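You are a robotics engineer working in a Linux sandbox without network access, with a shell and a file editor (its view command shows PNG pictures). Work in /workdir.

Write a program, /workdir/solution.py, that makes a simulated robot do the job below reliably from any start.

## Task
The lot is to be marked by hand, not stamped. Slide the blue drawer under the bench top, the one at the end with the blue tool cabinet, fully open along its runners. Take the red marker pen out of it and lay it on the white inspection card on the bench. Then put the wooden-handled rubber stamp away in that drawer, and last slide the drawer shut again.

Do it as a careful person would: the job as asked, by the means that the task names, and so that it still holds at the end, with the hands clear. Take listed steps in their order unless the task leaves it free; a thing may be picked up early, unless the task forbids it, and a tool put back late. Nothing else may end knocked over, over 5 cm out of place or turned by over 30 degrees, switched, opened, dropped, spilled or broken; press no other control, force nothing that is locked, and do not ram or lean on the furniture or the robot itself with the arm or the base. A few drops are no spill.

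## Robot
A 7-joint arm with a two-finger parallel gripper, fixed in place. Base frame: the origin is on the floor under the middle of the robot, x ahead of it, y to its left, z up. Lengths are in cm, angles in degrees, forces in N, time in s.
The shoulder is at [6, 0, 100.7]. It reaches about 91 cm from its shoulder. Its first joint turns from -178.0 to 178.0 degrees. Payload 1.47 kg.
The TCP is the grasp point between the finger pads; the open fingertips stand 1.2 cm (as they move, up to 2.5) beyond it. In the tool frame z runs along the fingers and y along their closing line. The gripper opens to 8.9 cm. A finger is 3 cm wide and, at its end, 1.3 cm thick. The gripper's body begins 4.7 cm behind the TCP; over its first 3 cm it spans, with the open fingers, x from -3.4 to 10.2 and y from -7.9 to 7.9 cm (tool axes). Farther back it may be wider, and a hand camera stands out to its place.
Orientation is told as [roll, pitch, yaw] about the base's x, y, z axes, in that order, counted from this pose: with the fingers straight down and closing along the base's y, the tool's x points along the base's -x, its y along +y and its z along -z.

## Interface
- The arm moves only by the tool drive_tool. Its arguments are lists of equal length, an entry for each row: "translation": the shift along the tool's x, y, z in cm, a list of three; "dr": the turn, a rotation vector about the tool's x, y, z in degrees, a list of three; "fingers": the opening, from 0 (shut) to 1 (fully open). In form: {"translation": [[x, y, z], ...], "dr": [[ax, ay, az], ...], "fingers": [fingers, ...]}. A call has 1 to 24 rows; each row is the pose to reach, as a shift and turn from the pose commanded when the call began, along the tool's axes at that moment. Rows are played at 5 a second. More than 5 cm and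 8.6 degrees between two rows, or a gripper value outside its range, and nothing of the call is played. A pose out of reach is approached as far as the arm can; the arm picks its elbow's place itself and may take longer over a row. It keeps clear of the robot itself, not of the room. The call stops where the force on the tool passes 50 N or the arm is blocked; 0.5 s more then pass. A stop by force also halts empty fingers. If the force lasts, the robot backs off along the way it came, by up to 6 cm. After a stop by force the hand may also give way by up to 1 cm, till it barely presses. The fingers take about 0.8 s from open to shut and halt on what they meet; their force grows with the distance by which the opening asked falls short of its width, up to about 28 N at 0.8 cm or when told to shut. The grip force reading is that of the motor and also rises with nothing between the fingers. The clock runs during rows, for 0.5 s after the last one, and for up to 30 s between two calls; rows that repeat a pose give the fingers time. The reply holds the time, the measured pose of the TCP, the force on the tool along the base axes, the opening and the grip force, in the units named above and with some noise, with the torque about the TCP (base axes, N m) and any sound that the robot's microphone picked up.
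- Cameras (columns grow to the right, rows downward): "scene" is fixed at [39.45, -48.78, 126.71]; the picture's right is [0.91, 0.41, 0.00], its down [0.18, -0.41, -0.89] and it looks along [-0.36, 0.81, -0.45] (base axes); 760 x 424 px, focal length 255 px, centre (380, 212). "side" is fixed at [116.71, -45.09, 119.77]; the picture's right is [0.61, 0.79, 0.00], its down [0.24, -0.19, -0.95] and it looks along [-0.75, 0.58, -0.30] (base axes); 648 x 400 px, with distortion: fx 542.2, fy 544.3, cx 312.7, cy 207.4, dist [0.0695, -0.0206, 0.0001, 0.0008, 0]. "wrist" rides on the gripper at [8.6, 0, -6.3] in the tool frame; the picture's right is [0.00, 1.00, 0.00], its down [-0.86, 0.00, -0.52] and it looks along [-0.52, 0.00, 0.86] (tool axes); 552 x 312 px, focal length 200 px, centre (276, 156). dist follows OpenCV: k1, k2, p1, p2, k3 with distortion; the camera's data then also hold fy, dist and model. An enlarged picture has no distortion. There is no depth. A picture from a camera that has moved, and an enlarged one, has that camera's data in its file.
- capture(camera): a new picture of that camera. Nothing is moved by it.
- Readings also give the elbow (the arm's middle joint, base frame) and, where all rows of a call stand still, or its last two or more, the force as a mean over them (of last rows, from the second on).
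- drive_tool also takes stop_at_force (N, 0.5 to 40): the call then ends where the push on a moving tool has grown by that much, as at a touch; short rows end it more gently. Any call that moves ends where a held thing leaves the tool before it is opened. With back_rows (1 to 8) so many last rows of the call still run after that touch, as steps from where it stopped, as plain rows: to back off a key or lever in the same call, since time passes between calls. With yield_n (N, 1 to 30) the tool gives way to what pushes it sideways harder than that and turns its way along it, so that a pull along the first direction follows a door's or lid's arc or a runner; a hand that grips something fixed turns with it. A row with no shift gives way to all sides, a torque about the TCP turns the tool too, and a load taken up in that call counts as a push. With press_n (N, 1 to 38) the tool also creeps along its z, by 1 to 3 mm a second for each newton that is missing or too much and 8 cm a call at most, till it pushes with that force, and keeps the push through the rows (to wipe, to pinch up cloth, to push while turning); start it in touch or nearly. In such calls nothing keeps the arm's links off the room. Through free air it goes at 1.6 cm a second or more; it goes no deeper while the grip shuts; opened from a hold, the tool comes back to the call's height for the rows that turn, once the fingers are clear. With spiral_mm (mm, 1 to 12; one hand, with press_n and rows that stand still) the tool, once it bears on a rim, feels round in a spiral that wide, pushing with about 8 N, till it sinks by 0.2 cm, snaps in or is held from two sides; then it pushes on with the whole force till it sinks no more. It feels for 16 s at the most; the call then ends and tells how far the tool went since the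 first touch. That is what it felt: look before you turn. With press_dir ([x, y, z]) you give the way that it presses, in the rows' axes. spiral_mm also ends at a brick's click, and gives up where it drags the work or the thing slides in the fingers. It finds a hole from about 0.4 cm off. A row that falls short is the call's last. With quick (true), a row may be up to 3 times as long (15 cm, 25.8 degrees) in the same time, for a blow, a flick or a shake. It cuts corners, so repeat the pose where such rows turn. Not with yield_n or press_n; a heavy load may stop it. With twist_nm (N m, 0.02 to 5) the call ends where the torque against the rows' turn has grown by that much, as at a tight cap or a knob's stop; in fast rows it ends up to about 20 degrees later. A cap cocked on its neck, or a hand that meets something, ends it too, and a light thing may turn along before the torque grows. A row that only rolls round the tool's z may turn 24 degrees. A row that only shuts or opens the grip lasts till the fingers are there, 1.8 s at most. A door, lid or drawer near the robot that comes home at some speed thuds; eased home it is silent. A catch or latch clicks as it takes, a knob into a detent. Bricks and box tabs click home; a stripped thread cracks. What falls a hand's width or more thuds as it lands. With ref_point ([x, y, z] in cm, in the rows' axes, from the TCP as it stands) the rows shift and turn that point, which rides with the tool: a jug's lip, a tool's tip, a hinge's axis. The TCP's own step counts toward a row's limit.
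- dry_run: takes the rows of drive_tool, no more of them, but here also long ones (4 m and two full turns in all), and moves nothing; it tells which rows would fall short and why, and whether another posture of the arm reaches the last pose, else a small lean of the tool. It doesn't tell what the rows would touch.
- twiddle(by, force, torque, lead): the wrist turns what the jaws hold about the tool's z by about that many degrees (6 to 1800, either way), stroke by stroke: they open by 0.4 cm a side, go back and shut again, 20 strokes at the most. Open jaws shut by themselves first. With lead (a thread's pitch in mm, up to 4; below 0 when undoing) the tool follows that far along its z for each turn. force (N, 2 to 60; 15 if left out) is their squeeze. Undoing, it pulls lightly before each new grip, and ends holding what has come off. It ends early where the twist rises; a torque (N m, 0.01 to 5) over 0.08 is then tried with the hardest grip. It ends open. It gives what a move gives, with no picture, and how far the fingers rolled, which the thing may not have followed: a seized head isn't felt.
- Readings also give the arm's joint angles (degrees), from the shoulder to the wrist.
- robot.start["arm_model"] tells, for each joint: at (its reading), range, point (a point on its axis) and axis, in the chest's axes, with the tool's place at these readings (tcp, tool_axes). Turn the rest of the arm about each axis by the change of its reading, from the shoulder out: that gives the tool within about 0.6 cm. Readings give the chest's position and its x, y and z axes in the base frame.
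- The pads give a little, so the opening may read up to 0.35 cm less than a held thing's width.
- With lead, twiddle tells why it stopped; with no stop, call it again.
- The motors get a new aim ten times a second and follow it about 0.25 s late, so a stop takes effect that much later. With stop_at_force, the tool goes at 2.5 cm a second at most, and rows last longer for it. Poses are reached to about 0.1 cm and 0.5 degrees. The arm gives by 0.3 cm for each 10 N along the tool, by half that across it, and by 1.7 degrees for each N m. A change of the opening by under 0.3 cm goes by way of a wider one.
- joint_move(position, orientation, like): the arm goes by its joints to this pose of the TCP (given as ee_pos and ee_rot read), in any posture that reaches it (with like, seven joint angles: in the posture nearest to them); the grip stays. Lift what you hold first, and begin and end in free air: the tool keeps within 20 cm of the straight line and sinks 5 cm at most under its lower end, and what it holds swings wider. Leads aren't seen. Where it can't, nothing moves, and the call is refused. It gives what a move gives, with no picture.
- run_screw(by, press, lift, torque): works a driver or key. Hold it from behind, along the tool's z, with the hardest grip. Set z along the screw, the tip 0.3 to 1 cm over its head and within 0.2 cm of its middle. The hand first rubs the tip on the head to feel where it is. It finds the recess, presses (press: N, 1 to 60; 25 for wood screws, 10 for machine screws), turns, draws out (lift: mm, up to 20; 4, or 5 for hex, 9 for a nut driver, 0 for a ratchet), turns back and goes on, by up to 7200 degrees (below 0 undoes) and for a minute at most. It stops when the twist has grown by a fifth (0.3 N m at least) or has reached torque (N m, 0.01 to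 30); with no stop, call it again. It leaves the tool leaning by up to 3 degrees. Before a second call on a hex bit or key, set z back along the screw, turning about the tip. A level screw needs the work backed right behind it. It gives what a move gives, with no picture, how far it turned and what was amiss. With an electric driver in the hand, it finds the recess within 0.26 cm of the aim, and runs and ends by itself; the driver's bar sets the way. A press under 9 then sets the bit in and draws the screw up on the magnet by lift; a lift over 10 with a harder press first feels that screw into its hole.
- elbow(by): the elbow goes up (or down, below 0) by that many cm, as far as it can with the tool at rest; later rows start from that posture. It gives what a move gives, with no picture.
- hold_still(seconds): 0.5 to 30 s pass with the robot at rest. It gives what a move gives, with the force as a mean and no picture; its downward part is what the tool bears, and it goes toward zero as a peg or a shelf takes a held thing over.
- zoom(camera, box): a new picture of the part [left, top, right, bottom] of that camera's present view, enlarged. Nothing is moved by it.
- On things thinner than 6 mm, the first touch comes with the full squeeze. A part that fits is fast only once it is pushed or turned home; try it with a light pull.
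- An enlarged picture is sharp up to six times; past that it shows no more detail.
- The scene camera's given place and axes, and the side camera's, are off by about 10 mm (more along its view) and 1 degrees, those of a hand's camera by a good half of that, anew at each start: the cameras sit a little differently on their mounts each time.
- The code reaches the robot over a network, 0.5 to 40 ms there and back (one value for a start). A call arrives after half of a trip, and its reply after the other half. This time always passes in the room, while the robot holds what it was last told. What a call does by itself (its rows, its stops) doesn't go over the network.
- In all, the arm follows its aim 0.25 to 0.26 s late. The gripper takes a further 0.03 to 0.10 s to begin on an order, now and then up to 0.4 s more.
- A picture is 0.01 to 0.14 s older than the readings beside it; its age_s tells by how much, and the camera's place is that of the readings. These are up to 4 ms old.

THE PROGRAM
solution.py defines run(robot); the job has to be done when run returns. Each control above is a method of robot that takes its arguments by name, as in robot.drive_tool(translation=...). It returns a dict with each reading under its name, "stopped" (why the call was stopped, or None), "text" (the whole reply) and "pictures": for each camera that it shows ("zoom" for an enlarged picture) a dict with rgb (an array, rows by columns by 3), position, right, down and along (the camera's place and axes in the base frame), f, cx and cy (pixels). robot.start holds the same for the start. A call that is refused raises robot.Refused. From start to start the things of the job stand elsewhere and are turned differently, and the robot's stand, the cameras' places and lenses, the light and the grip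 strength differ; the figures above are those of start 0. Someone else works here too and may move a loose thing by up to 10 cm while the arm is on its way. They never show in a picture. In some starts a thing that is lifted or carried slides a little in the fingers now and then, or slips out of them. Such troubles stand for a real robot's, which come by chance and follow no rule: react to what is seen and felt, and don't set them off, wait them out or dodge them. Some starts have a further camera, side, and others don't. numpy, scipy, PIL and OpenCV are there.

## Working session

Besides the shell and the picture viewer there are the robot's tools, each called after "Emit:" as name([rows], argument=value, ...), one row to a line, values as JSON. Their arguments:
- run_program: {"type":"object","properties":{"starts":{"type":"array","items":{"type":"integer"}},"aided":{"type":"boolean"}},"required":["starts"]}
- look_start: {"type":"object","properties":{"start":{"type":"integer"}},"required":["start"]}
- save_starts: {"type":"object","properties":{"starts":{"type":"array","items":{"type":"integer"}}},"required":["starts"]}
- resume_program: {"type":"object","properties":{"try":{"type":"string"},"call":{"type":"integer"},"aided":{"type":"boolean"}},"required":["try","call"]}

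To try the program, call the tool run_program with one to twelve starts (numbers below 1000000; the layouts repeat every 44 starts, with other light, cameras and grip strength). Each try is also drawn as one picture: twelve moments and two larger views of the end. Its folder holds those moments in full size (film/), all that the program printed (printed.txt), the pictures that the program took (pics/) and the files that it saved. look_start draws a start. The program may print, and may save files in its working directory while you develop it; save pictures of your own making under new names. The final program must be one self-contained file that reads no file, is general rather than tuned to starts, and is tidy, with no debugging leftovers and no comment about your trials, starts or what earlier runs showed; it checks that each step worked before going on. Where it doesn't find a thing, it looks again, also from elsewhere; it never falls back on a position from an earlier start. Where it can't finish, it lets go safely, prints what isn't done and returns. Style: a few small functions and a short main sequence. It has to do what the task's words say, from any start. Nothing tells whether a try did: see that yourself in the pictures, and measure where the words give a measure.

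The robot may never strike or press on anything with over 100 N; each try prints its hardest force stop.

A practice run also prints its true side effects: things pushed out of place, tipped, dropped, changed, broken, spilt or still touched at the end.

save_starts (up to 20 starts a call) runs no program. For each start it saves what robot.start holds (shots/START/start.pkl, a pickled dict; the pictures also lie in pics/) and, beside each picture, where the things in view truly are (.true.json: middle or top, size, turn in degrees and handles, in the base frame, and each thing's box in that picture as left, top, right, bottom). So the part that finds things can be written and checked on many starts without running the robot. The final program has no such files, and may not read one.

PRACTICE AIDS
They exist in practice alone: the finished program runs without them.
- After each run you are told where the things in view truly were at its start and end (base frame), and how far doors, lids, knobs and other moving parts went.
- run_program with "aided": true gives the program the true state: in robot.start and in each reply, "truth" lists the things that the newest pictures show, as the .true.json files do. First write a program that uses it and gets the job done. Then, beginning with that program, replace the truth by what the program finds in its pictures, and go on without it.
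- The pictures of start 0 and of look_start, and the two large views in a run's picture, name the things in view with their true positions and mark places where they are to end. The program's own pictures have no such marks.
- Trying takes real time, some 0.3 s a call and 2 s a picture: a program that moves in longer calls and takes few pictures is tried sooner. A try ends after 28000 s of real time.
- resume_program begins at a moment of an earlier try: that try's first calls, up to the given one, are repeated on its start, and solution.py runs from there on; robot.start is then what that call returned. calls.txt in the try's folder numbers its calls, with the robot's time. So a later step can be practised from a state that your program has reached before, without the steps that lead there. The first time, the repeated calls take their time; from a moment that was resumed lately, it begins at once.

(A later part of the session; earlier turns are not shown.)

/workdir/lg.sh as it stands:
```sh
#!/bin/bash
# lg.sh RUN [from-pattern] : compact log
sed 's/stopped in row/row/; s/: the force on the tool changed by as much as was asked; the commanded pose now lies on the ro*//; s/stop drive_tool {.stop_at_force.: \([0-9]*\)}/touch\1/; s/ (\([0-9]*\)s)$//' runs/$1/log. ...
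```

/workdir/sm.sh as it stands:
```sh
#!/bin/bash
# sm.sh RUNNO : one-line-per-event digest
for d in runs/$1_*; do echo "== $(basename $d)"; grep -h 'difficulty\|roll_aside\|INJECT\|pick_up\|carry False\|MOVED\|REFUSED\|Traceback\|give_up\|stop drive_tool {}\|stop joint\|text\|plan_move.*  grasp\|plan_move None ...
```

Emit:
run_program(starts=[1,7,2,9,14,19,25,33], aided=true)

```text
start 1: the program ran to its end; ended at 188 s after 109 calls; force stops 0; side effects: stamp was dropped, not set down; picture: runs/027_start1/film.png
truly, at the start (base frame, cm): right bench drawer middle [94.4, 6.8, 72.6], slid to 0.0 (shut 0.0, open 38.0); inspection card middle [73.9, 10.6, 85.1], turned 179.0 degrees; rubber stamp middle [79.5, 22.7, 88.9], turned 163.0 degrees
truly, at the end (base frame, cm): right bench drawer middle [94.4, 6.8, 72.6], slid to -0.0 (shut 0.0, open 38.0); marker pen middle [74.4, 10.4, 86.2], turned 178.0 degrees; inspection card middle [73.9, 10.5, 85.1], turned 179.0 degrees; rubber stamp middle [91.5, -0.9, 71.2], turned -144.0 degrees; masking tape middle [99.7, -4.9, 70.6], turned -45.0 degrees; pen middle [89.8, 7.4, 69.9], turned -70.0 degrees
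truly, parts that move: right bench drawer slides from 0 (shut) to 380 (open) mm: 0 at the start, 0 to 380 on the way, -0 at the end; parts scale tare button slides from 0 (shut) to 2 (open) mm: -0 at the start, -0 to -0 on the way, -0 at the end
The job is done.

start 7: the program ran to its end; ended at 252 s after 148 calls; force stops 0; side effects: none; picture: runs/027_start7/film.png
truly, at the start (base frame, cm): right bench drawer middle [57.0, 66.5, 72.6], slid to 0.0 (shut 0.0, open 38.0); inspection card middle [66.1, 60.0, 85.1], turned 105.0 degrees; rubber stamp middle [33.3, 57.3, 88.9], turned -23.0 degrees
truly, at the end (base frame, cm): right bench drawer middle [57.0, 66.5, 72.6], slid to 0.0 (shut 0.0, open 38.0); marker pen middle [65.8, 59.9, 86.1], turned 60.0 degrees; inspection card middle [66.1, 60.0, 85.1], turned 105.0 degrees; rubber stamp middle [45.5, 63.3, 73.3], turned -17.0 degrees
truly, parts that move: right bench drawer slides from 0 (shut) to 380 (open) mm: 0 at the start, 0 to 380 on the way, 0 at the end
The job is done.

start 2: the program ran to its end; ended at 156 s after 98 calls; force stops 0; side effects: d marker was dropped, not set down; picture: runs/027_start2/film.png
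truly, at the start (base frame, cm): right bench drawer middle [94.4, -7.4, 72.6], slid to 0.0 (shut 0.0, open 38.0); inspection card middle [86.3, -3.2, 85.1], turned -97.0 degrees; rubber stamp middle [84.3, 22.6, 88.9], turned -3.0 degrees
truly, at the end (base frame, cm): right bench drawer middle [67.5, -34.3, 72.6], slid to 38.0 (shut 0.0, open 38.0); marker pen middle [67.6, -8.5, 70.3], turned 20.0 degrees; inspection card middle [86.3, -3.2, 85.1], turned -97.0 degrees; rubber stamp middle [84.3, 22.6, 88.9], turned -3.0 degrees; bench drawer right top [72.1, -29.7, 69.4], turned -45.0 degrees; brass bush middle [111.6, 19.6, 86.6], turned -45.0 degrees; microfibre cloth middle [122.6, -3.5, 85.3]; brass bush middle [116.5, 16.5, 86.6], turned -45.0 degrees
truly, parts that move: right bench drawer slides from 0 (shut) to 380 (open) mm: 0 at the start, 0 to 380 on the way, 380 at the end; parts scale tare button slides from 0 (shut) to 2 (open) mm: -0 at the start, -0 to -0 on the way, -0 at the end
Stopped because I cannot find the marker. Not done: lay the marker on the card, put the stamp in the drawer, shut the drawer.

start 9: the program ran to its end; ended at 237 s after 140 calls; force stops 0; side effects: none; picture: runs/027_start9/film.png
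truly, at the start (base frame, cm): right bench drawer middle [86.5, 23.0, 72.6], slid to 0.0 (shut 0.0, open 38.0); inspection card middle [80.1, 0.7, 85.1], turned -82.0 degrees; rubber stamp middle [76.0, 46.3, 88.9], turned -139.0 degrees
truly, at the end (base frame, cm): right bench drawer middle [86.5, 23.0, 72.6], slid to -0.0 (shut 0.0, open 38.0); marker pen middle [80.1, 0.6, 86.0], turned 128.0 degrees; inspection card middle [80.1, 0.7, 85.1], turned -82.0 degrees; rubber stamp middle [83.5, 34.0, 73.3], turned -117.0 degrees
truly, parts that move: right bench drawer slides from 0 (shut) to 380 (open) mm: 0 at the start, 0 to 380 on the way, -0 at the end
The job is done.

start 14: the program ran to its end; ended at 281 s after 162 calls; force stops 0; side effects: none; picture: runs/027_start14/film.png
truly, at the start (base frame, cm): right bench drawer middle [56.5, -57.0, 72.6], slid to 0.0 (shut 0.0, open 38.0); inspection card middle [71.0, -53.6, 85.1], turned -127.0 degrees; rubber stamp middle [72.1, -23.4, 88.9], turned -141.0 degrees
truly, at the end (base frame, cm): right bench drawer middle [56.5, -57.0, 72.6], slid to 0.0 (shut 0.0, open 38.0); marker pen middle [71.2, -53.5, 86.1], turned -36.0 degrees; inspection card middle [71.0, -53.6, 85.1], turned -128.0 degrees; rubber stamp middle [53.1, -55.7, 73.3], turned -133.0 degrees; pen middle [58.5, -45.1, 70.0], turned -99.0 degrees
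truly, parts that move: right bench drawer slides from 0 (shut) to 380 (open) mm: 0 at the start, 0 to 380 on the way, 0 at the end; parts scale tare button slides from 0 (shut) to 2 (open) mm: -0 at the start, -0 to -0 on the way, -0 at the end; spray degreaser trigger turns from 0 (shut) to 20 (open) degrees: -0 at the start, -0 to -0 on the way, -0 at the end
The job is done.

start 19: the program ran to its end; ended at 247 s after 145 calls; force stops 0; side effects: none; picture: runs/027_start19/film.png
truly, at the start (base frame, cm): right bench drawer middle [61.5, -62.0, 72.6], slid to 0.0 (shut 0.0, open 38.0); inspection card middle [61.0, -60.5, 85.1], turned -171.0 degrees; rubber stamp middle [60.1, -24.5, 88.9], turned -159.0 degrees
truly, at the end (base frame, cm): right bench drawer middle [61.5, -62.0, 72.6], slid to -0.0 (shut 0.0, open 38.0); marker pen middle [61.1, -60.5, 86.1], turned -35.0 degrees; inspection card middle [61.0, -60.6, 85.1], turned -170.0 degrees; rubber stamp middle [59.2, -60.6, 71.0], turned -130.0 degrees; masking tape middle [57.0, -74.0, 70.6], turned -90.0 degrees; pen middle [63.4, -50.0, 69.9], turned -98.0 degrees
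truly, parts that move: right bench drawer slides from 0 (shut) to 380 (open) mm: 0 at the start, 0 to 380 on the way, -0 at the end; parts scale tare button slides from 0 (shut) to 2 (open) mm: -0 at the start, -0 to -0 on the way, -0 at the end
The job is done.

start 25: the program ran to its end; ended at 243 s after 138 calls; force stops 0; side effects: none; picture: runs/027_start25/film.png
truly, at the start (base frame, cm): right bench drawer middle [57.0, 56.5, 72.6], slid to 0.0 (shut 0.0, open 38.0); inspection card middle [45.5, 43.8, 85.1], turned -50.0 degrees; rubber stamp middle [27.8, 45.5, 88.9], turned -2.0 degrees
truly, at the end (base frame, cm): right bench drawer middle [57.0, 56.5, 72.6], slid to 0.0 (shut 0.0, open 38.0); marker pen middle [44.6, 42.9, 86.2], turned -52.0 degrees; inspection card middle [45.4, 43.8, 85.1], turned -50.0 degrees; rubber stamp middle [45.7, 50.8, 73.3], turned -6.0 degrees; pen middle [45.0, 58.2, 69.9], turned -8.0 degrees
truly, parts that move: right bench drawer slides from 0 (shut) to 380 (open) mm: 0 at the start, 0 to 380 on the way, 0 at the end
The job is done.

start 33: the program ran to its end; ended at 259 s after 156 calls; force stops 0; side effects: none; picture: runs/027_start33/film.png
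truly, at the start (base frame, cm): right bench drawer middle [76.5, 43.0, 72.6], slid to 0.0 (shut 0.0, open 38.0); inspection card middle [66.4, 21.6, 85.1], turned -167.0 degrees; rubber stamp middle [68.2, 58.7, 88.9], turned 60.0 degrees
truly, at the end (base frame, cm): right bench drawer middle [76.5, 43.0, 72.6], slid to 0.0 (shut 0.0, open 38.0); marker pen middle [66.7, 21.7, 86.2], turned 12.0 degrees; inspection card middle [66.5, 21.6, 85.1], turned -167.0 degrees; rubber stamp middle [78.3, 41.8, 73.3], turned 90.0 degrees; masking tape middle [71.8, 31.2, 70.6], turned -89.0 degrees; pen middle [77.7, 55.0, 69.9], turned -98.0 degrees
truly, parts that move: right bench drawer slides from 0 (shut) to 380 (open) mm: 0 at the start, 0 to 380 on the way, 0 at the end
The job is done.
```

```bash
cd /workdir && ./sm.sh 027 | cut -c1-900; ./lg.sh 027_start2 'INJECT drop marker' | head -50
```

```text
== 027_start1
62 firm 0.68|62 marker @ 4.2 tilt 12 -> [-17. 8. top]|80 pick True gap 1.99|83 INJECT drop marker u 0.6 [-12.6 -24.7 84.7]|86 carry False gap 0.02 at [-12.6 -24.7 84.8]|89 firm 0.58|89 marker @ 2.2 tilt 12 -> [-17. 8. top]|105 pick True gap 1.76|121 stamp @-0.1 tilt 25 -> [-13.9 -21.2 drawer]|139 pick True gap 3.12|143 INJECT drop stamp u 1.9 [-14.7 4. 95.9]|143 text heard: thud|146 carry False gap 0.03 at [-14.8 4. 95.9]|155 firm 11.25|175 text heard: thud
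== 027_start14
71 firm 0.19|71 marker @-2.6 tilt 38 -> [-3.4 34.8 top]|91 pick True gap 1.69|97 INJECT drop marker u 1.7 [-7.5 -2.2 91.7]|97 text heard: thud, thud|100 carry False gap 0.00 at [-7.5 -2.3 91.7]|103 firm 2.42|103 marker @-4. tilt 0 -> [-18. 11. top]|124 pick True gap 1.68|144 marker @-2.6 tilt 38 -> [-3.5 34.6 top]|159 pick True gap 1.65|177 stamp @ 0.1 tilt 12 -> [ -1.4 -21.2 drawer]|196 pick True gap 3.08|201 INJECT drop stamp u 1.8 [-17.1 7.6 95.9]|204 carry False gap 0.01 at [-17.1 7.7 95.9]|208 stamp @0. tilt 0 -> [ -1.4 -21.2 drawer]|224 pick True gap 3.12
== 027_start19
51 firm 0.13|51 marker @-0.6 tilt 38 -> [-1.5 19.6 top]|70 pick True gap 1.68|73 INJECT drop marker u 0.7 [ -8.5 -21.3 86.4]|73 text heard: thud|76 carry False gap 0.00 at [ -8.4 -21.3 86.5]|79 firm 0.22|79 marker @-2.4 tilt 25 -> [-1.5 19.6 top]|95 pick True gap 1.67|117 stamp @0. tilt 0 -> [ -1.4 -18.8 drawer]|135 pick True gap 3.10|138 INJECT drop stamp u 1.2 [-31.8 14.8 96. ]|141 carry False gap 0.01 at [-31.8 14.8 96. ]|145 stamp @0. tilt 0 -> [ -1.4 -21.2 drawer]|162 pick True gap 3.10|165 LEFT|167 carry False gap 0.00 at [-19.1 6.6 95.9]|175 stamp @2.3 tilt 0 -> [-11.4 -23.8 drawer]|194 pick True gap 3.11
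== 027_start2
63 firm 1.05|63 marker @-2.4 tilt 25 -> [-8.8 17.4 top]|82 pick True gap 1.69|88 INJECT drop marker u 1.8 [-7.5 -4.6 92. ]|90 carry False gap 0.02 at [-7.6 -4.5 92. ]|156 give_up 
== 027_start25
51 firm inf|51 pinch 1.53|51 marker @0. tilt 30 -> [ -8.9 -23.8 drawer]|73 pick True gap 1.61|85 firm 0.13|85 marker @0. tilt 0 -> [-11.7 7.4 top]|101 pick True gap 1.69|106 INJECT drop marker u 1.6 [-10.7 -6.8 91.3]|106 text heard: thud|109 carry False gap 0.00 at [-10.7 -6.9 91.4]|112 firm 10.33|112 pinch 9.59|112 roll_aside False|112 marker @2.4 tilt 25 -> [-11.7 7.4 top]|129 pick True gap 1.80|148 stamp @0. tilt 0 -> [-11.4 -23.8 drawer]|164 pick True gap 3.00|169 INJECT drop stamp u 1.8 [-17. 3.9 96.2]|171 carry False gap 0.01 at [-17. 3.9 96.2]|175 stamp @0. tilt 0 -> [-11.4 -23.8 drawer]|193 pick True gap 3.14|234 text heard: thud
== 027_start33
64 firm 0.13|64 marker @0. tilt 0 -> [21.5 10.1 top]|81 pick True gap 1.68|87 INJECT drop marker u 1.8 [ 9.9 -2.6 91.5]|87 text heard: thud|89 carry False gap 0.00 at [ 9.9 -2.5 91.4]|93 firm 7.91|93 pinch 2.66|93 marker @-2. tilt 30 -> [ 1.1 -13.8 drawer]|112 pick True gap 1.68|126 firm 0.13|126 marker @0. tilt 0 -> [21.5 10.1 top]|144 pick True gap 1.68|162 stamp @ 0.7 tilt 48 -> [ 1.1 -16.3 drawer]|179 pick True gap 3.15|182 INJECT drop stamp u 1.3 [-13.2 8.1 95.7]|185 carry False gap 0.00 at [-13.2 8.1 95.6]|188 stamp @-0.5 tilt 38 -> [ 1.1 -16.3 drawer]|204 pick True gap 3.12
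== 027_start7
50 firm 2.71|50 pinch 0.73|50 marker @ 3.6 tilt 20 -> [ -8.9 -23.8 drawer]|72 pick True gap 1.93|85 firm 0.13|85 marker @-2.6 tilt 38 -> [ 9.3 13.8 top]|105 pick True gap 1.69|110 INJECT drop marker u 1.7 [ 1.7 -7.1 91.9]|110 text heard: thud|113 carry False gap 0.03 at [ 1.7 -7.1 91.8]|114 text out of reach, approached as far as the arm can: row 4 (row 4: the arm is stretched; short by 1.4 cm a|116 firm 0.24|116 marker @-2.6 tilt 38 -> [ 9.3 13.8 top]|135 pick True gap 1.68|156 stamp @0. tilt 0 -> [ -1.4 -21.2 drawer]|174 pick True gap 3.14|178 INJECT drop stamp u 1.9 [-15.1 4.1 96.1]|180 carry False gap 0.00 at [-15.1 4.2 96.1]|184 stamp @0. tilt 0 -> [-11.4 -21.2 drawer]|202 pick True gap 3.12
== 027_start9
69 firm 0.13|69 marker @-0.4 tilt 25 -> [22.3 13.4 top]|87 pick True gap 1.66|90 INJECT drop marker u 0.9 [ -9.1 -23.9 89.3]|90 text heard: thud|92 carry False gap 0.01 at [ -9.2 -23.9 89.3]|103 firm 0.13|103 marker @ 0.4 tilt 25 -> [22.3 13.4 top]|124 pick True gap 1.66|144 stamp @-0.6 tilt 38 -> [-11.4 -21.2 drawer]|162 pick True gap 3.03|166 INJECT drop stamp u 1.5 [-17.8 5.5 95.9]|168 carry False gap 0.00 at [-17.8 5.5 95.8]|172 stamp @-0.4 tilt 25 -> [-11.4 -21.2 drawer]|187 pick True gap 3.08
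   88 INJECT drop marker u 1.8 [-7.5 -4.6 92. ]
   89   shut gap 0.02 [0.2, -0.6, 0.2] z 92.01
   90 carry False gap 0.02 at [-7.6 -4.5 92. ]
   94   see#9 marker f200 0.00   
   97   see#10 marker f200 0.00   
  102   see#11 marker f200 0.00   
  104   see#12 marker f200 0.00   
  106   see#13 marker f200 0.00   
  109   see#14 marker f200 0.00   
  112   see#15 marker f200 0.00   
  116   see#16 marker f200 0.00   
  118   see#17 marker f200 0.00   
  121   see#18 marker f200 0.00   
  124   see#19 marker f200 0.00   
  127   see#20 marker f200 0.00   
  130   see#21 marker f200 0.00   
  132   see#22 marker f200 0.00   
  135   see#23 marker f200 0.00   
  138   see#24 marker f200 0.00   
  141   see#25 marker f200 0.00   
  145   see#26 marker f200 0.00   
  148   see#27 marker f200 0.00   
  152   see#28 marker f200 0.00   
  156   see#29 marker f200 0.00   
  156 give_up 
```

```bash
cd /workdir; awk 'length>120{print FILENAME": "FNR": "length}' main.py | wc -l; awk 'length>128{print FNR": "length}' main.py; python3 -m pyflakes main.py 2>&1 | head; cat main.py harness.py > solution.py
```

```text
36
456: 132
600: 132
601: 129
762: 131
785: 131
796: 141
python3.13: No module named pyflakes
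```

Emit:
run_program(starts=[100,101,102,103,104,105,106,107,108,109,110,111], aided=true)

```text
start 100: the program ran to its end; ended at 168 s after 92 calls; force stops 0; side effects: none; picture: runs/028_start100/film.png
truly, at the start (base frame, cm): right bench drawer middle [0.4, 80.3, 72.6], slid to 0.0 (shut 0.0, open 38.0); inspection card middle [-2.2, 69.5, 85.1], turned 120.0 degrees; rubber stamp middle [13.0, 75.4, 88.9], turned -55.0 degrees
truly, at the end (base frame, cm): right bench drawer middle [0.4, 80.3, 72.6], slid to 0.0 (shut 0.0, open 38.0); marker pen middle [-2.4, 69.8, 86.2], turned 120.0 degrees; inspection card middle [-2.2, 69.5, 85.1], turned 120.0 degrees; rubber stamp middle [-8.9, 69.9, 73.3], turned -66.0 degrees; pen middle [0.7, 77.0, 69.9], turned 37.0 degrees
truly, parts that move: right bench drawer slides from 0 (shut) to 380 (open) mm: 0 at the start, 0 to 380 on the way, 0 at the end
The job is done.

start 101: the program ran to its end; ended at 187 s after 104 calls; force stops 0; side effects: none; picture: runs/028_start101/film.png
truly, at the start (base frame, cm): right bench drawer middle [57.0, 56.5, 72.6], slid to 0.0 (shut 0.0, open 38.0); inspection card middle [73.2, 51.0, 85.1], turned 86.0 degrees; rubber stamp middle [23.1, 64.1, 88.9], turned -21.0 degrees
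truly, at the end (base frame, cm): right bench drawer middle [57.0, 56.5, 72.6], slid to 0.0 (shut 0.0, open 38.0); marker pen middle [73.4, 50.7, 86.1], turned 42.0 degrees; inspection card middle [73.2, 51.0, 85.1], turned 86.0 degrees; rubber stamp middle [45.6, 53.2, 73.3], turned -27.0 degrees
truly, parts that move: right bench drawer slides from 0 (shut) to 380 (open) mm: 0 at the start, 0 to 380 on the way, 0 at the end; parts scale tare button slides from 0 (shut) to 2 (open) mm: -0 at the start, -0 to -0 on the way, -0 at the end
The job is done.

start 102: the program ran to its end; ended at 194 s after 106 calls; force stops 0; side effects: none; picture: runs/028_start102/film.png
truly, at the start (base frame, cm): right bench drawer middle [56.5, -57.0, 72.6], slid to 0.0 (shut 0.0, open 38.0); inspection card middle [71.0, -53.6, 85.1], turned -127.0 degrees; rubber stamp middle [72.1, -23.4, 88.9], turned -141.0 degrees
truly, at the end (base frame, cm): right bench drawer middle [56.5, -57.0, 72.6], slid to 0.0 (shut 0.0, open 38.0); marker pen middle [71.0, -53.7, 86.1], turned -52.0 degrees; inspection card middle [71.0, -53.6, 85.1], turned -127.0 degrees; rubber stamp middle [50.8, -45.6, 73.3], turned -128.0 degrees; pen middle [58.1, -45.0, 69.9], turned -98.0 degrees
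truly, parts that move: right bench drawer slides from 0 (shut) to 380 (open) mm: 0 at the start, 0 to 380 on the way, 0 at the end; parts scale tare button slides from 0 (shut) to 2 (open) mm: -0 at the start, -0 to -0 on the way, -0 at the end; spray degreaser trigger turns from 0 (shut) to 20 (open) degrees: -0 at the start, -0 to -0 on the way, -0 at the end
The job is done.

start 103: the program ran to its end; ended at 201 s after 109 calls; force stops 0; side effects: none; picture: runs/028_start103/film.png
truly, at the start (base frame, cm): right bench drawer middle [80.3, -0.3, 72.6], slid to 0.0 (shut 0.0, open 38.0); inspection card middle [62.8, -0.8, 85.1], turned -24.0 degrees; rubber stamp middle [85.5, 0.8, 88.9], turned 130.0 degrees
truly, at the end (base frame, cm): right bench drawer middle [80.3, -0.3, 72.6], slid to -0.0 (shut 0.0, open 38.0); marker pen middle [63.2, -1.0, 86.1], turned -24.0 degrees; inspection card middle [62.8, -0.8, 85.1], turned -24.0 degrees; rubber stamp middle [82.1, 0.2, 73.3], turned 126.0 degrees; masking tape middle [85.6, -12.0, 70.6], turned -45.0 degrees; pen middle [75.0, 1.4, 69.9], turned -53.0 degrees
truly, parts that move: right bench drawer slides from 0 (shut) to 380 (open) mm: 0 at the start, 0 to 380 on the way, -0 at the end
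The job is done.

start 104: the program ran to its end; ended at 217 s after 132 calls; force stops 0; side effects: none; picture: runs/028_start104/film.png
truly, at the start (base frame, cm): right bench drawer middle [80.3, 6.7, 72.6], slid to 0.0 (shut 0.0, open 38.0); inspection card middle [90.7, -16.4, 85.1], turned 75.0 degrees; rubber stamp middle [46.8, 26.5, 88.9], turned 174.0 degrees
truly, at the end (base frame, cm): right bench drawer middle [80.3, 6.7, 72.6], slid to -0.0 (shut 0.0, open 38.0); marker pen middle [90.9, -16.2, 86.1], turned -165.0 degrees; inspection card middle [90.7, -16.5, 85.1], turned 75.0 degrees; rubber stamp middle [80.5, 9.3, 73.3], turned 134.0 degrees
truly, parts that move: right bench drawer slides from 0 (shut) to 380 (open) mm: 0 at the start, 0 to 380 on the way, -0 at the end; parts scale tare button slides from 0 (shut) to 2 (open) mm: -0 at the start, -0 to -0 on the way, -0 at the end
The job is done.

start 105: the program ran to its end; ended at 232 s after 132 calls; force stops 0; side effects: none; picture: runs/028_start105/film.png
truly, at the start (base frame, cm): right bench drawer middle [91.6, -23.7, 72.6], slid to 0.0 (shut 0.0, open 38.0); inspection card middle [74.5, -32.6, 85.1], turned 44.0 degrees; rubber stamp middle [90.9, -4.6, 88.9], turned 145.0 degrees
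truly, at the end (base frame, cm): right bench drawer middle [91.6, -23.7, 72.6], slid to 0.0 (shut 0.0, open 38.0); marker pen middle [75.0, -32.8, 86.0], turned -76.0 degrees; inspection card middle [74.4, -32.6, 85.1], turned 44.0 degrees; rubber stamp middle [92.2, -22.2, 73.3], turned -174.0 degrees; masking tape middle [79.9, -29.0, 70.6], turned -135.0 degrees
truly, parts that move: right bench drawer slides from 0 (shut) to 380 (open) mm: 0 at the start, 0 to 380 on the way, 0 at the end
The job is done.

start 106: the program ran to its end; ended at 199 s after 110 calls; force stops 0; side effects: none; picture: runs/028_start106/film.png
truly, at the start (base frame, cm): right bench drawer middle [94.4, -0.4, 72.6], slid to 0.0 (shut 0.0, open 38.0); inspection card middle [73.0, 3.9, 85.1], turned 8.0 degrees; rubber stamp middle [86.8, 11.2, 88.9], turned 50.0 degrees
truly, at the end (base frame, cm): right bench drawer middle [94.4, -0.4, 72.6], slid to -0.0 (shut 0.0, open 38.0); marker pen middle [73.2, 3.9, 86.1], turned 8.0 degrees; inspection card middle [73.1, 3.9, 85.1], turned 9.0 degrees; rubber stamp middle [92.4, 0.2, 73.3], turned 59.0 degrees; masking tape middle [99.7, -12.0, 70.6], turned -45.0 degrees; pen middle [82.7, 4.9, 69.9], turned -53.0 degrees
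truly, parts that move: right bench drawer slides from 0 (shut) to 380 (open) mm: 0 at the start, 0 to 380 on the way, -0 at the end; parts scale tare button slides from 0 (shut) to 2 (open) mm: -0 at the start, -0 to -0 on the way, -0 at the end
The job is done.

start 107: the program ran to its end; ended at 169 s after 91 calls; force stops 0; side effects: none; picture: runs/028_start107/film.png
truly, at the start (base frame, cm): right bench drawer middle [61.5, -62.0, 72.6], slid to 0.0 (shut 0.0, open 38.0); inspection card middle [61.0, -60.5, 85.1], turned -171.0 degrees; rubber stamp middle [60.1, -24.5, 88.9], turned -159.0 degrees
truly, at the end (base frame, cm): right bench drawer middle [61.5, -62.0, 72.6], slid to 0.0 (shut 0.0, open 38.0); marker pen middle [61.3, -60.7, 86.1], turned -21.0 degrees; inspection card middle [61.0, -60.5, 85.1], turned -171.0 degrees; rubber stamp middle [58.2, -60.8, 73.3], turned -151.0 degrees; masking tape middle [57.0, -74.0, 70.6], turned -90.0 degrees
truly, parts that move: right bench drawer slides from 0 (shut) to 380 (open) mm: 0 at the start, 0 to 380 on the way, 0 at the end; parts scale tare button slides from 0 (shut) to 2 (open) mm: -0 at the start, -0 to -0 on the way, -0 at the end
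The job is done.

start 108: the program ran to its end; ended at 176 s after 91 calls; force stops 0; side effects: none; picture: runs/028_start108/film.png
truly, at the start (base frame, cm): right bench drawer middle [87.3, -0.4, 72.6], slid to 0.0 (shut 0.0, open 38.0); inspection card middle [84.6, -14.0, 85.1], turned 82.0 degrees; rubber stamp middle [95.0, 0.1, 88.9], turned -32.0 degrees
truly, at the end (base frame, cm): right bench drawer middle [87.3, -0.4, 72.6], slid to 0.0 (shut 0.0, open 38.0); marker pen middle [84.6, -14.4, 86.1], turned 24.0 degrees; inspection card middle [84.6, -14.0, 85.1], turned 82.0 degrees; rubber stamp middle [89.4, -0.1, 73.3], turned -50.0 degrees; masking tape middle [92.6, -12.0, 70.6], turned -45.0 degrees
truly, parts that move: right bench drawer slides from 0 (shut) to 380 (open) mm: 0 at the start, 0 to 380 on the way, 0 at the end
The job is done.

start 109: the program ran to its end; ended at 173 s after 100 calls; force stops 0; side effects: none; picture: runs/028_start109/film.png
truly, at the start (base frame, cm): right bench drawer middle [57.0, 61.5, 72.6], slid to 0.0 (shut 0.0, open 38.0); inspection card middle [43.9, 74.2, 85.1], turned 114.0 degrees; rubber stamp middle [42.9, 49.2, 88.9], turned -34.0 degrees
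truly, at the end (base frame, cm): right bench drawer middle [57.0, 61.5, 72.6], slid to 0.0 (shut 0.0, open 38.0); marker pen middle [43.9, 74.2, 86.1], turned -110.0 degrees; inspection card middle [43.9, 74.2, 85.1], turned 114.0 degrees; rubber stamp middle [55.6, 58.3, 73.3], turned -37.0 degrees
truly, parts that move: right bench drawer slides from 0 (shut) to 380 (open) mm: 0 at the start, 0 to 380 on the way, 0 at the end
The job is done.

start 110: the program ran to its end; ended at 177 s after 93 calls; force stops 0; side effects: none; picture: runs/028_start110/film.png
truly, at the start (base frame, cm): right bench drawer middle [80.3, 6.7, 72.6], slid to 0.0 (shut 0.0, open 38.0); inspection card middle [85.8, -2.7, 85.1], turned 66.0 degrees; rubber stamp middle [50.2, 14.9, 88.9], turned -77.0 degrees
truly, at the end (base frame, cm): right bench drawer middle [80.3, 6.7, 72.6], slid to 0.0 (shut 0.0, open 38.0); marker pen middle [85.9, -3.0, 86.1], turned 22.0 degrees; inspection card middle [85.9, -2.7, 85.1], turned 66.0 degrees; rubber stamp middle [80.3, 8.6, 73.3], turned -57.0 degrees; masking tape middle [85.6, -4.9, 70.6], turned -45.0 degrees; pen middle [72.5, 10.9, 69.9], turned -53.0 degrees
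truly, parts that move: right bench drawer slides from 0 (shut) to 380 (open) mm: 0 at the start, 0 to 380 on the way, 0 at the end
The job is done.

start 111: the program ran to its end; ended at 170 s after 98 calls; force stops 0; side effects: none; picture: runs/028_start111/film.png
truly, at the start (base frame, cm): right bench drawer middle [62.0, 61.5, 72.6], slid to 0.0 (shut 0.0, open 38.0); inspection card middle [60.0, 48.6, 85.1], turned 166.0 degrees; rubber stamp middle [47.5, 54.5, 88.9], turned 10.0 degrees
truly, at the end (base frame, cm): right bench drawer middle [62.0, 61.5, 72.6], slid to 0.0 (shut 0.0, open 38.0); marker pen middle [60.2, 48.6, 86.1], turned 16.0 degrees; inspection card middle [60.0, 48.7, 85.1], turned 166.0 degrees; rubber stamp middle [48.1, 63.5, 73.3], turned -8.0 degrees; pen middle [59.7, 59.0, 69.9], turned -8.0 degrees
truly, parts that move: right bench drawer slides from 0 (shut) to 380 (open) mm: 0 at the start, 0 to 380 on the way, 0 at the end; parts scale tare button slides from 0 (shut) to 2 (open) mm: -0 at the start, -0 to -0 on the way, -0 at the end
The job is done.
```

```bash
cd /workdir && cat > ab.sh <<'E'
#!/bin/bash
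# ab.sh RUNNO : only the unusual events
for d in runs/$1_*; do s=$(grep -h 'roll_aside\|INJECT\|pick_up False\|carry False\|MOVED\|REFUSED\|Traceback\|give_up\|stop drive_tool {}\|stop joint\|text\|plan_move None\|FALLEN\|pinch' $d/log.txt | sed 's/ ([0-9]*s)$//; s/^ *//; s/stop drive_tool {} stopped in row .*the held thing left.*/LEFT/; s/  */ /g; s/text heard: //; s/difficulty //' | cut -c1-70 | paste -sd'|'); echo "$(basename $d | cut -d_ -f2): $s"; done
E
chmod +x ab.sh; ./ab.sh 028
```

```text
start100: 
start101: 130 MOVED rubber stamp [-0.3 -0. 0. ] 0
start102: 115 LEFT|118 carry False gap 0.00 at [-21.6 15.8 95.9]
start103: 49 pinch 2.44|121 see#14 stamp f200 0.13 FALLEN [-28.2 14. 85. ] yaw 37 err [-30.92 |184 thud
start104: 65 MOVED marker pen [-0. 0.3 0. ] 8|74 see#9 stamp f200 0.13 FALLEN [-17.7 -3.4 69.4] yaw -7 err [ 19.76 -|79 see#11 stamp f200 0.31 FALLEN [-37.1 10.6 85. ] yaw 42 err [0.37 0.|79 see#12 stamp f471 0.35 FALLEN [-36.7 9.9 85. ] yaw 54 err [ 0.81 -0|84 see#14 stamp f200 0.17 FALLEN [-24.2 18. 85. ] yaw -7 err [13.28 8.|90 see#16 stamp f200 0.35 FALLEN [-38.8 9.1 85. ] yaw 45 err [-1.31 -0|90 see#17 stamp f456 0.37 FALLEN [-38.7 8.8 85. ] yaw 55 err [-1.21 -1|127 see#24 stamp f200 0.17 FALLEN [28.6 12.6 85. ] yaw 24 err [66.07 2|136 see#27 stamp f200 0.22 FALLEN [34.3 27. 85. ] yaw 179 err [71.77 1|203 thud
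start105: 90 LEFT|90 thud|91 carry False gap 0.00 at [10.5 2.7 91.8]|97 pinch 9.60|110 MOVED marker pen [-0.1 1.4 0.2] 56|113 MOVED marker pen [-0.3 2.7 -0.5] 145|118 roll_aside True|118 pinch 9.81|118 roll_aside False|218 thud
start106: 58 pinch 1.36|116 see#11 stamp f200 0.16 FALLEN [-15. 5. 85.] yaw 34 err [ -1.34 -17
start107: 79 see#9 stamp f200 0.10 FALLEN [ 3.3 19.3 85. ] yaw -2 err [40.91 0.6
start108: 82 see#9 stamp f200 0.21 FALLEN [14.9 -3.7 69.4] yaw -23 err [ 9.95 -2
start109: 
start110: 
start111: 87 see#9 stamp f200 0.22 FALLEN [-13.8 12.2 85. ] yaw 22 err [ 0.55 -0|95 see#12 stamp f200 0.38 FALLEN [-14.3 12.8 85. ] yaw 13 err [ 0.06 -|95 see#13 stamp f513 0.39 FALLEN [-14.3 12.7 85. ] yaw 15 err [ 0.12 -
```

View /workdir/runs/028_start105/film.png

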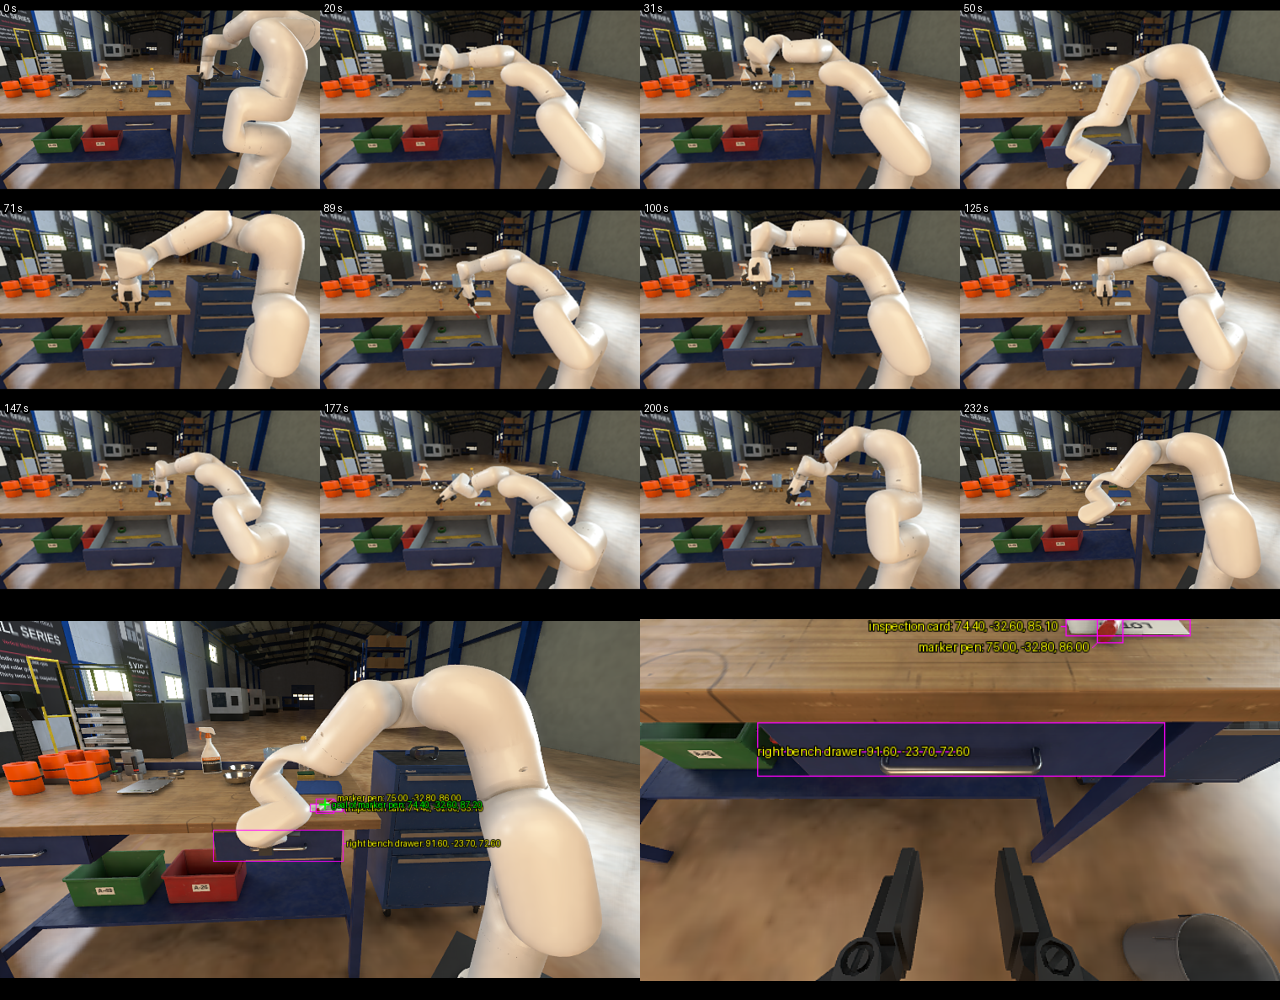

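```bash
cd /workdir && ./lg.sh 028_start105 'difficulty' | head -60; ls runs/028_start105/film; grep -n '' runs/028_start105/calls.txt | sed -n 40,60p | cut -c1-200
```

```text
   64 difficulty firm 1.25
   64 plan_move marker  grasp [-4.2  0.   2.7] tilt 12 -> [18.7 14.4 85.1] carry z 89
   75   see#8 marker f200 0.82  [ -4.7 -27.7  69.4] yaw -22 err [0.16 0.25] -0 tilt 0
   76   touch2 row 21 [-0.6, -0.9, 0.5] 3.06
   81   shut gap 1.67 [0.4, 0.3, 1.3] z 72.19
   82 pick_up True gap 1.67
   82 plan_move marker held grasp [-4.2 -0.   2.7] tilt 12 -> [18.7 14.4 85.1] carry z 89
   90   stop drive_tool {} row 3: the held thing left the tool; the commanded pose is now the measured one [-0.4, -1.4, 0.0] 0.0
   90   text heard: thud
   91 carry False gap 0.00 at [10.5  2.7 91.8]
   94   see#9 marker f200 0.00   
   97   see#10 marker f200 0.60  [10.1 -7.7 69.4] yaw 4 err [0.04 0.2 ] -2 tilt 36
   97   see#11 marker f496 0.66  [10.2 -7.7 69.4] yaw 4 err [0.13 0.25] -1 tilt 36
   97 difficulty firm 9.13
   97 difficulty pinch 9.60
   97   shut gap 0.0 [1.1, -0.3, 0.6] z 107.63
  103   see#12 marker f200 0.89  [10.2 -7.6 69.4] yaw 6 err [0.09 0.27] 0 tilt 36
  103   touch2 row 22 [1.9, 0.5, -0.3] 0.0
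  109   shut gap 0.0 [-0.7, 0.1, 2.8] z 73.81
  110   MOVED marker pen [-0.1  1.4  0.2] 56
  110   shut gap 0.0 [0.1, 0.3, 1.4] z 73.80
  110   touch3 row 12 [0.1, 0.3, 1.4] 0.0
  113   MOVED marker pen [-0.3  2.7 -0.5] 145
  118 roll_aside True
  118   see#13 marker f200 1.00  [ 9.6 -4.  69.4] yaw 8 err [ 0.02 -0.24] 1 tilt 145
  118 difficulty firm 10.44
  118 difficulty pinch 9.81
  118 roll_aside False
  118 plan_move marker  grasp [-4.2 -0.2  2.9] tilt 13 -> [18.7 14.4 85.1] carry z 89
  134   see#14 marker f200 0.93  [ 9.6 -3.9 69.4] yaw 7 err [ 0.06 -0.14] -0 tilt 145
  135   touch2 row 21 [0.6, -0.2, 1.2] 2.99
  140   shut gap 1.68 [-0.1, 0.6, 0.8] z 72.65
  142 pick_up True gap 1.68
  142 plan_move marker held grasp [-4.2 -0.2  2.9] tilt 13 -> [18.7 14.4 85.1] carry z 89
  147 carry True gap 1.68 at [16.9 10.6 91.7]
  147   see#15 card f200 0.74  [18.4 14.4 85. ] yaw -1 err [-0.06  0.15] -0 tilt 0
  147   see#16 stamp f200 0.00   
  147 plan_move marker held grasp [-4.2 -0.2  2.9] tilt 13 -> [18.4 14.4 85.1] carry z 89
  150 carry True gap 1.68 at [16.2 10.7 90.5]
  150   touch3 row 8 [-0.8, 0.2, 0.8] 1.68
  155   see#17 marker f200 1.02  [18.3 14.5 85. ] yaw 60 err [ 0.07 -0.18] 1 tilt 145
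  155   see#18 card f200 0.93  [18.3 14.3 85. ] yaw 179 err [-0.17  0.17] -0 tilt 0
  155   see#19 stamp f200 0.00   
  160   see#20 stamp f200 0.71  [-12.9   6.1  85. ] yaw 95 err [0.05 0.08] -5 tilt 0
  160   see#21 stamp f615 1.01  [-12.9   6.   85. ] yaw -87 err [0.07 0.03] -7 tilt 0
  160 plan_move stamp  grasp [0.4 0.6 6.9] tilt 48 -> [-11.4 -21.3  69.4] carry z 89
  170   see#22 stamp f200 0.72  [-12.9   6.1  85. ] yaw 106 err [0.   0.13] 6 tilt 0
  170   see#23 stamp f535 1.03  [-12.9   6.1  85. ] yaw 94 err [0.02 0.11] -6 tilt 0
  177   shut gap 3.02 [0.3, 0.2, 0.8] z 91.54
  179 pick_up True gap 3.02
  179 plan_move stamp held grasp [-0.4 -0.6  6.9] tilt 48 -> [ -1.4 -18.7  69.4] carry z 89
  185 carry True gap 3.02 at [ -0.8 -18.5  95.6]
  185 plan_move stamp held grasp [-0.4 -0.6  6.9] tilt 48 -> [ -1.4 -18.7  69.4] carry z 89
  189 carry True gap 3.02 at [ -0.7 -18.6  78.8]
  189   touch3 row 9 [-0.1, -0.2, 0.9] 3.02
  196   see#24 stamp f200 0.74  [ -1.4 -18.6  69.4] yaw 141 err [-0.06 -0.03] 0 tilt 0
  196   see#25 stamp f700 1.10  [ -1.3 -18.6  69.4] yaw 142 err [-0.05  0.01] 1 tilt 0
  196   see#26 marker f200 0.00   
  202   see#27 marker f200 0.99  [18.3 14.7 85. ] yaw 59 err [ 0.12 -0.02] 0 tilt 145
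  202   see#28 card f200 0.92  [18.4 14.3 85. ] yaw -2 err [-0.13  0.16] -1 tilt 0
00_0s.png
01_20s.png
02_31s.png
03_50s.png
04_71s.png
05_89s.png
06_100s.png
07_125s.png
08_147s.png
09_177s.png
10_200s.png
11_232s.png
40:40 73.7 s joint_move
41:41 75.2 s drive_tool
42:42 75.2 s capture
43:43 76.2 s drive_tool
44:44 81.1 s drive_tool
45:45 82.5 s drive_tool
46:46 85.0 s drive_tool
47:47 85.7 s drive_tool
48:48 88.8 s drive_tool
49:49 89.6 s drive_tool
50:50 90.7 s drive_tool
51:51 92.0 s drive_tool
52:52 93.7 s drive_tool
53:53 94.4 s drive_tool
54:54 94.4 s capture
55:55 96.8 s joint_move
56:56 96.8 s capture
57:57 97.1 s zoom
58:58 100.4 s drive_tool
59:59 102.1 s joint_move
60:60 103.4 s drive_tool
```

```bash
cd /workdir && python3 - <<'E'
import cv2
im=cv2.imread('runs/028_start105/film/05_89s.png'); print(im.shape)
h,w=im.shape[:2]
c=im[int(h*.35):int(h*.85),int(w*.25):int(w*.7)]
cv2.imwrite('v/a.png',cv2.resize(c,None,fx=3,fy=3,interpolation=cv2.INTER_CUBIC))
E
grep -h 'left the tool' runs/0*/log.txt | wc -l; for f in $(grep -l 'left the tool\|carry False' runs/0[12]*/log.txt); do grep -q INJECT $f || (echo $f; grep -B4 'carry False' $f | grep 'held\|carry\|pick_up' | cut -c1-130); done
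```

```text
(400, 640, 3)
20
runs/011_start0/log.txt
   92 pick_up True gap 1.65 (0s)
   92 plan_move marker held grasp [-1.8  0.6  3.3] tilt 18 -> [-21.5   8.   85.1] carry z 88 (1s)
   92   stop drive_tool {} stopped in row 8: the held thing left the tool; the commanded pose is now the measured one [1.1, 0.4, 2
   95 carry False gap 0.02 at [-15.  -26.5  90.5] (0s)
runs/014_start39/log.txt
  150 pick_up True gap 3.12 (1s)
  150 plan_move stamp held grasp [ 0.2 -0.   7.2] tilt 12 -> [-16.4 -16.2  69.4] carry z 88 (1s)
  152 carry False gap 1.52 at [-28.   11.7  95.5] (0s)
runs/014_start42/log.txt
  112 pick_up True gap 1.59 (1s)
  112 plan_move marker held grasp [2.6 0.4 3.3] tilt 39 -> [-9.5 38.2 85.1] carry z 96 (1s)
  112   stop drive_tool {} stopped in row 3: the held thing left the tool; the commanded pose is now the measured one [0.4, -1.5, 
  114 carry False gap 0.00 at [ -9.5 -26.8  76.5] (0s)
  161 pick_up True gap 1.64 (1s)
  161 plan_move marker held grasp [-1.2  0.2  2.8] tilt 58 -> [-9.5 38.2 85.1] carry z 96 (1s)
  168   stop drive_tool {} stopped in row 11: the held thing left the tool; the commanded pose is now the measured one [0.7, 2.2, 
  170 carry False gap 0.00 at [-10.7  24.9  98.3] (0s)
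runs/019_start0/log.txt
   68 pick_up True gap 1.55 (1s)
   68 plan_move marker held grasp [-0.   1.5  3.4] tilt 31 -> [ -8.9 -16.2  69.4] carry z 74 (1s)
   72   stop drive_tool {} stopped in row 3: the held thing left the tool; the commanded pose is now the measured one [-1.7, 1.0, 
   73 carry False gap 0.00 at [ -9.1 -17.   77.1] (0s)
   96 pick_up True gap 1.57 (1s)
   96 plan_move marker held grasp [4.  1.5 3.4] tilt 31 -> [ -8.9 -16.2  69.4] carry z 74 (1s)
   96   stop drive_tool {} stopped in row 2: the held thing left the tool; the commanded pose is now the measured one [2.0, 0.4, 3
   98 carry False gap 0.02 at [ -5.4 -20.1  75.3] (0s)
  171 pick_up True gap 1.80 (1s)
  171 plan_move marker held grasp [2.  0.  2.5] tilt 0 -> [-20.7   7.9  85.1] carry z 90 (1s)
  171   stop drive_tool {} stopped in row 8: the held thing left the tool; the commanded pose is now the measured one [0.1, 0.3, 1
  174 carry False gap 0.05 at [ -6.6 -24.9  85.7] (0s)
runs/019_start27/log.txt
   76 plan_move marker held grasp [-1.5 -1.5  3.4] tilt 31 -> [-11.4 -23.8  69.4] carry z 74 (1s)
   81 carry True gap 1.34 at [ -9.5 -22.7  77.4] (0s)
   81 plan_move marker held grasp [-1.5 -1.5  3.4] tilt 31 -> [ -6.4 -16.2  69.4] carry z 74 (1s)
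   81   stop drive_tool {} stopped in row 1: the held thing left the tool; the commanded pose is now the measured one [0.1, -0.1, 
   83 carry False gap 0.01 at [ -9.5 -22.7  77.5] (0s)
runs/019_start42/log.txt
runs/023_start28/log.txt
   69 pick_up True gap 1.69 (1s)
   69 plan_move marker held grasp [3.6 1.6 3.5] tilt 33 -> [ -6.4 -18.8  69.4] carry z 78 (1s)
   69   stop drive_tool {} stopped in row 4: the held thing left the tool; the commanded pose is now the measured one [-0.5, -0.3,
   72 carry False gap 1.12 at [ -9.  -28.4  81.9] (0s)
runs/023_start31/log.txt
  109 pick_up True gap 3.10 (2s)
  109 plan_move stamp held grasp [-0.6 -0.1  7. ] tilt 38 -> [ -1.4 -18.8  69.4] carry z 90 (1s)
  112 carry False gap 0.00 at [-14.4  39.9  96.7] (0s)
  130 pick_up True gap 3.07 (1s)
  130 plan_move stamp held grasp [ 0.6 -0.   7. ] tilt 38 -> [ -1.4 -18.8  69.4] carry z 90 (2s)
  133   stop drive_tool {} stopped in row 10: the held thing left the tool; the commanded pose is now the measured one [0.0, -0.9,
  136 carry False gap 0.00 at [-11.   20.9  96.3] (0s)
runs/023_start38/log.txt
   70 pick_up True gap 1.53 (1s)
   70 plan_move marker held grasp [-2.  -1.6  3.5] tilt 33 -> [ -3.9 -16.2  69.4] carry z 78 (1s)
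   73 carry False gap 1.18 at [-13.7 -27.6  81.6] (0s)
  240 pick_up True gap 1.40 (1s)
  240 plan_move marker held grasp [-2.4 -2.1  3.8] tilt 44 -> [-11.4 -23.8  69.4] carry z 78 (1s)
  240   stop drive_tool {} stopped in row 3: the held thing left the tool; the commanded pose is now the measured one [0.7, -0.6, 
  242 carry False gap 1.25 at [-12.8 -28.8  74.8] (0s)
runs/024_start38/log.txt
runs/028_start102/log.txt
  112 pick_up True gap 3.09 (1s)
  112 plan_move stamp held grasp [ 0.1 -0.2  7.2] tilt 12 -> [ -1.4 -21.2  69.4] carry z 89 (2s)
  115   stop drive_tool {} stopped in row 11: the held thing left the tool; the commanded pose is now the measured one [-0.3, -1.9
  118 carry False gap 0.00 at [-21.6  15.8  95.9] (0s)
runs/028_start105/log.txt
   82 pick_up True gap 1.67 (1s)
   82 plan_move marker held grasp [-4.2 -0.   2.7] tilt 12 -> [18.7 14.4 85.1] carry z 89 (0s)
   90   stop drive_tool {} stopped in row 3: the held thing left the tool; the commanded pose is now the measured one [-0.4, -1.4,
   91 carry False gap 0.00 at [10.5  2.7 91.8] (0s)
```

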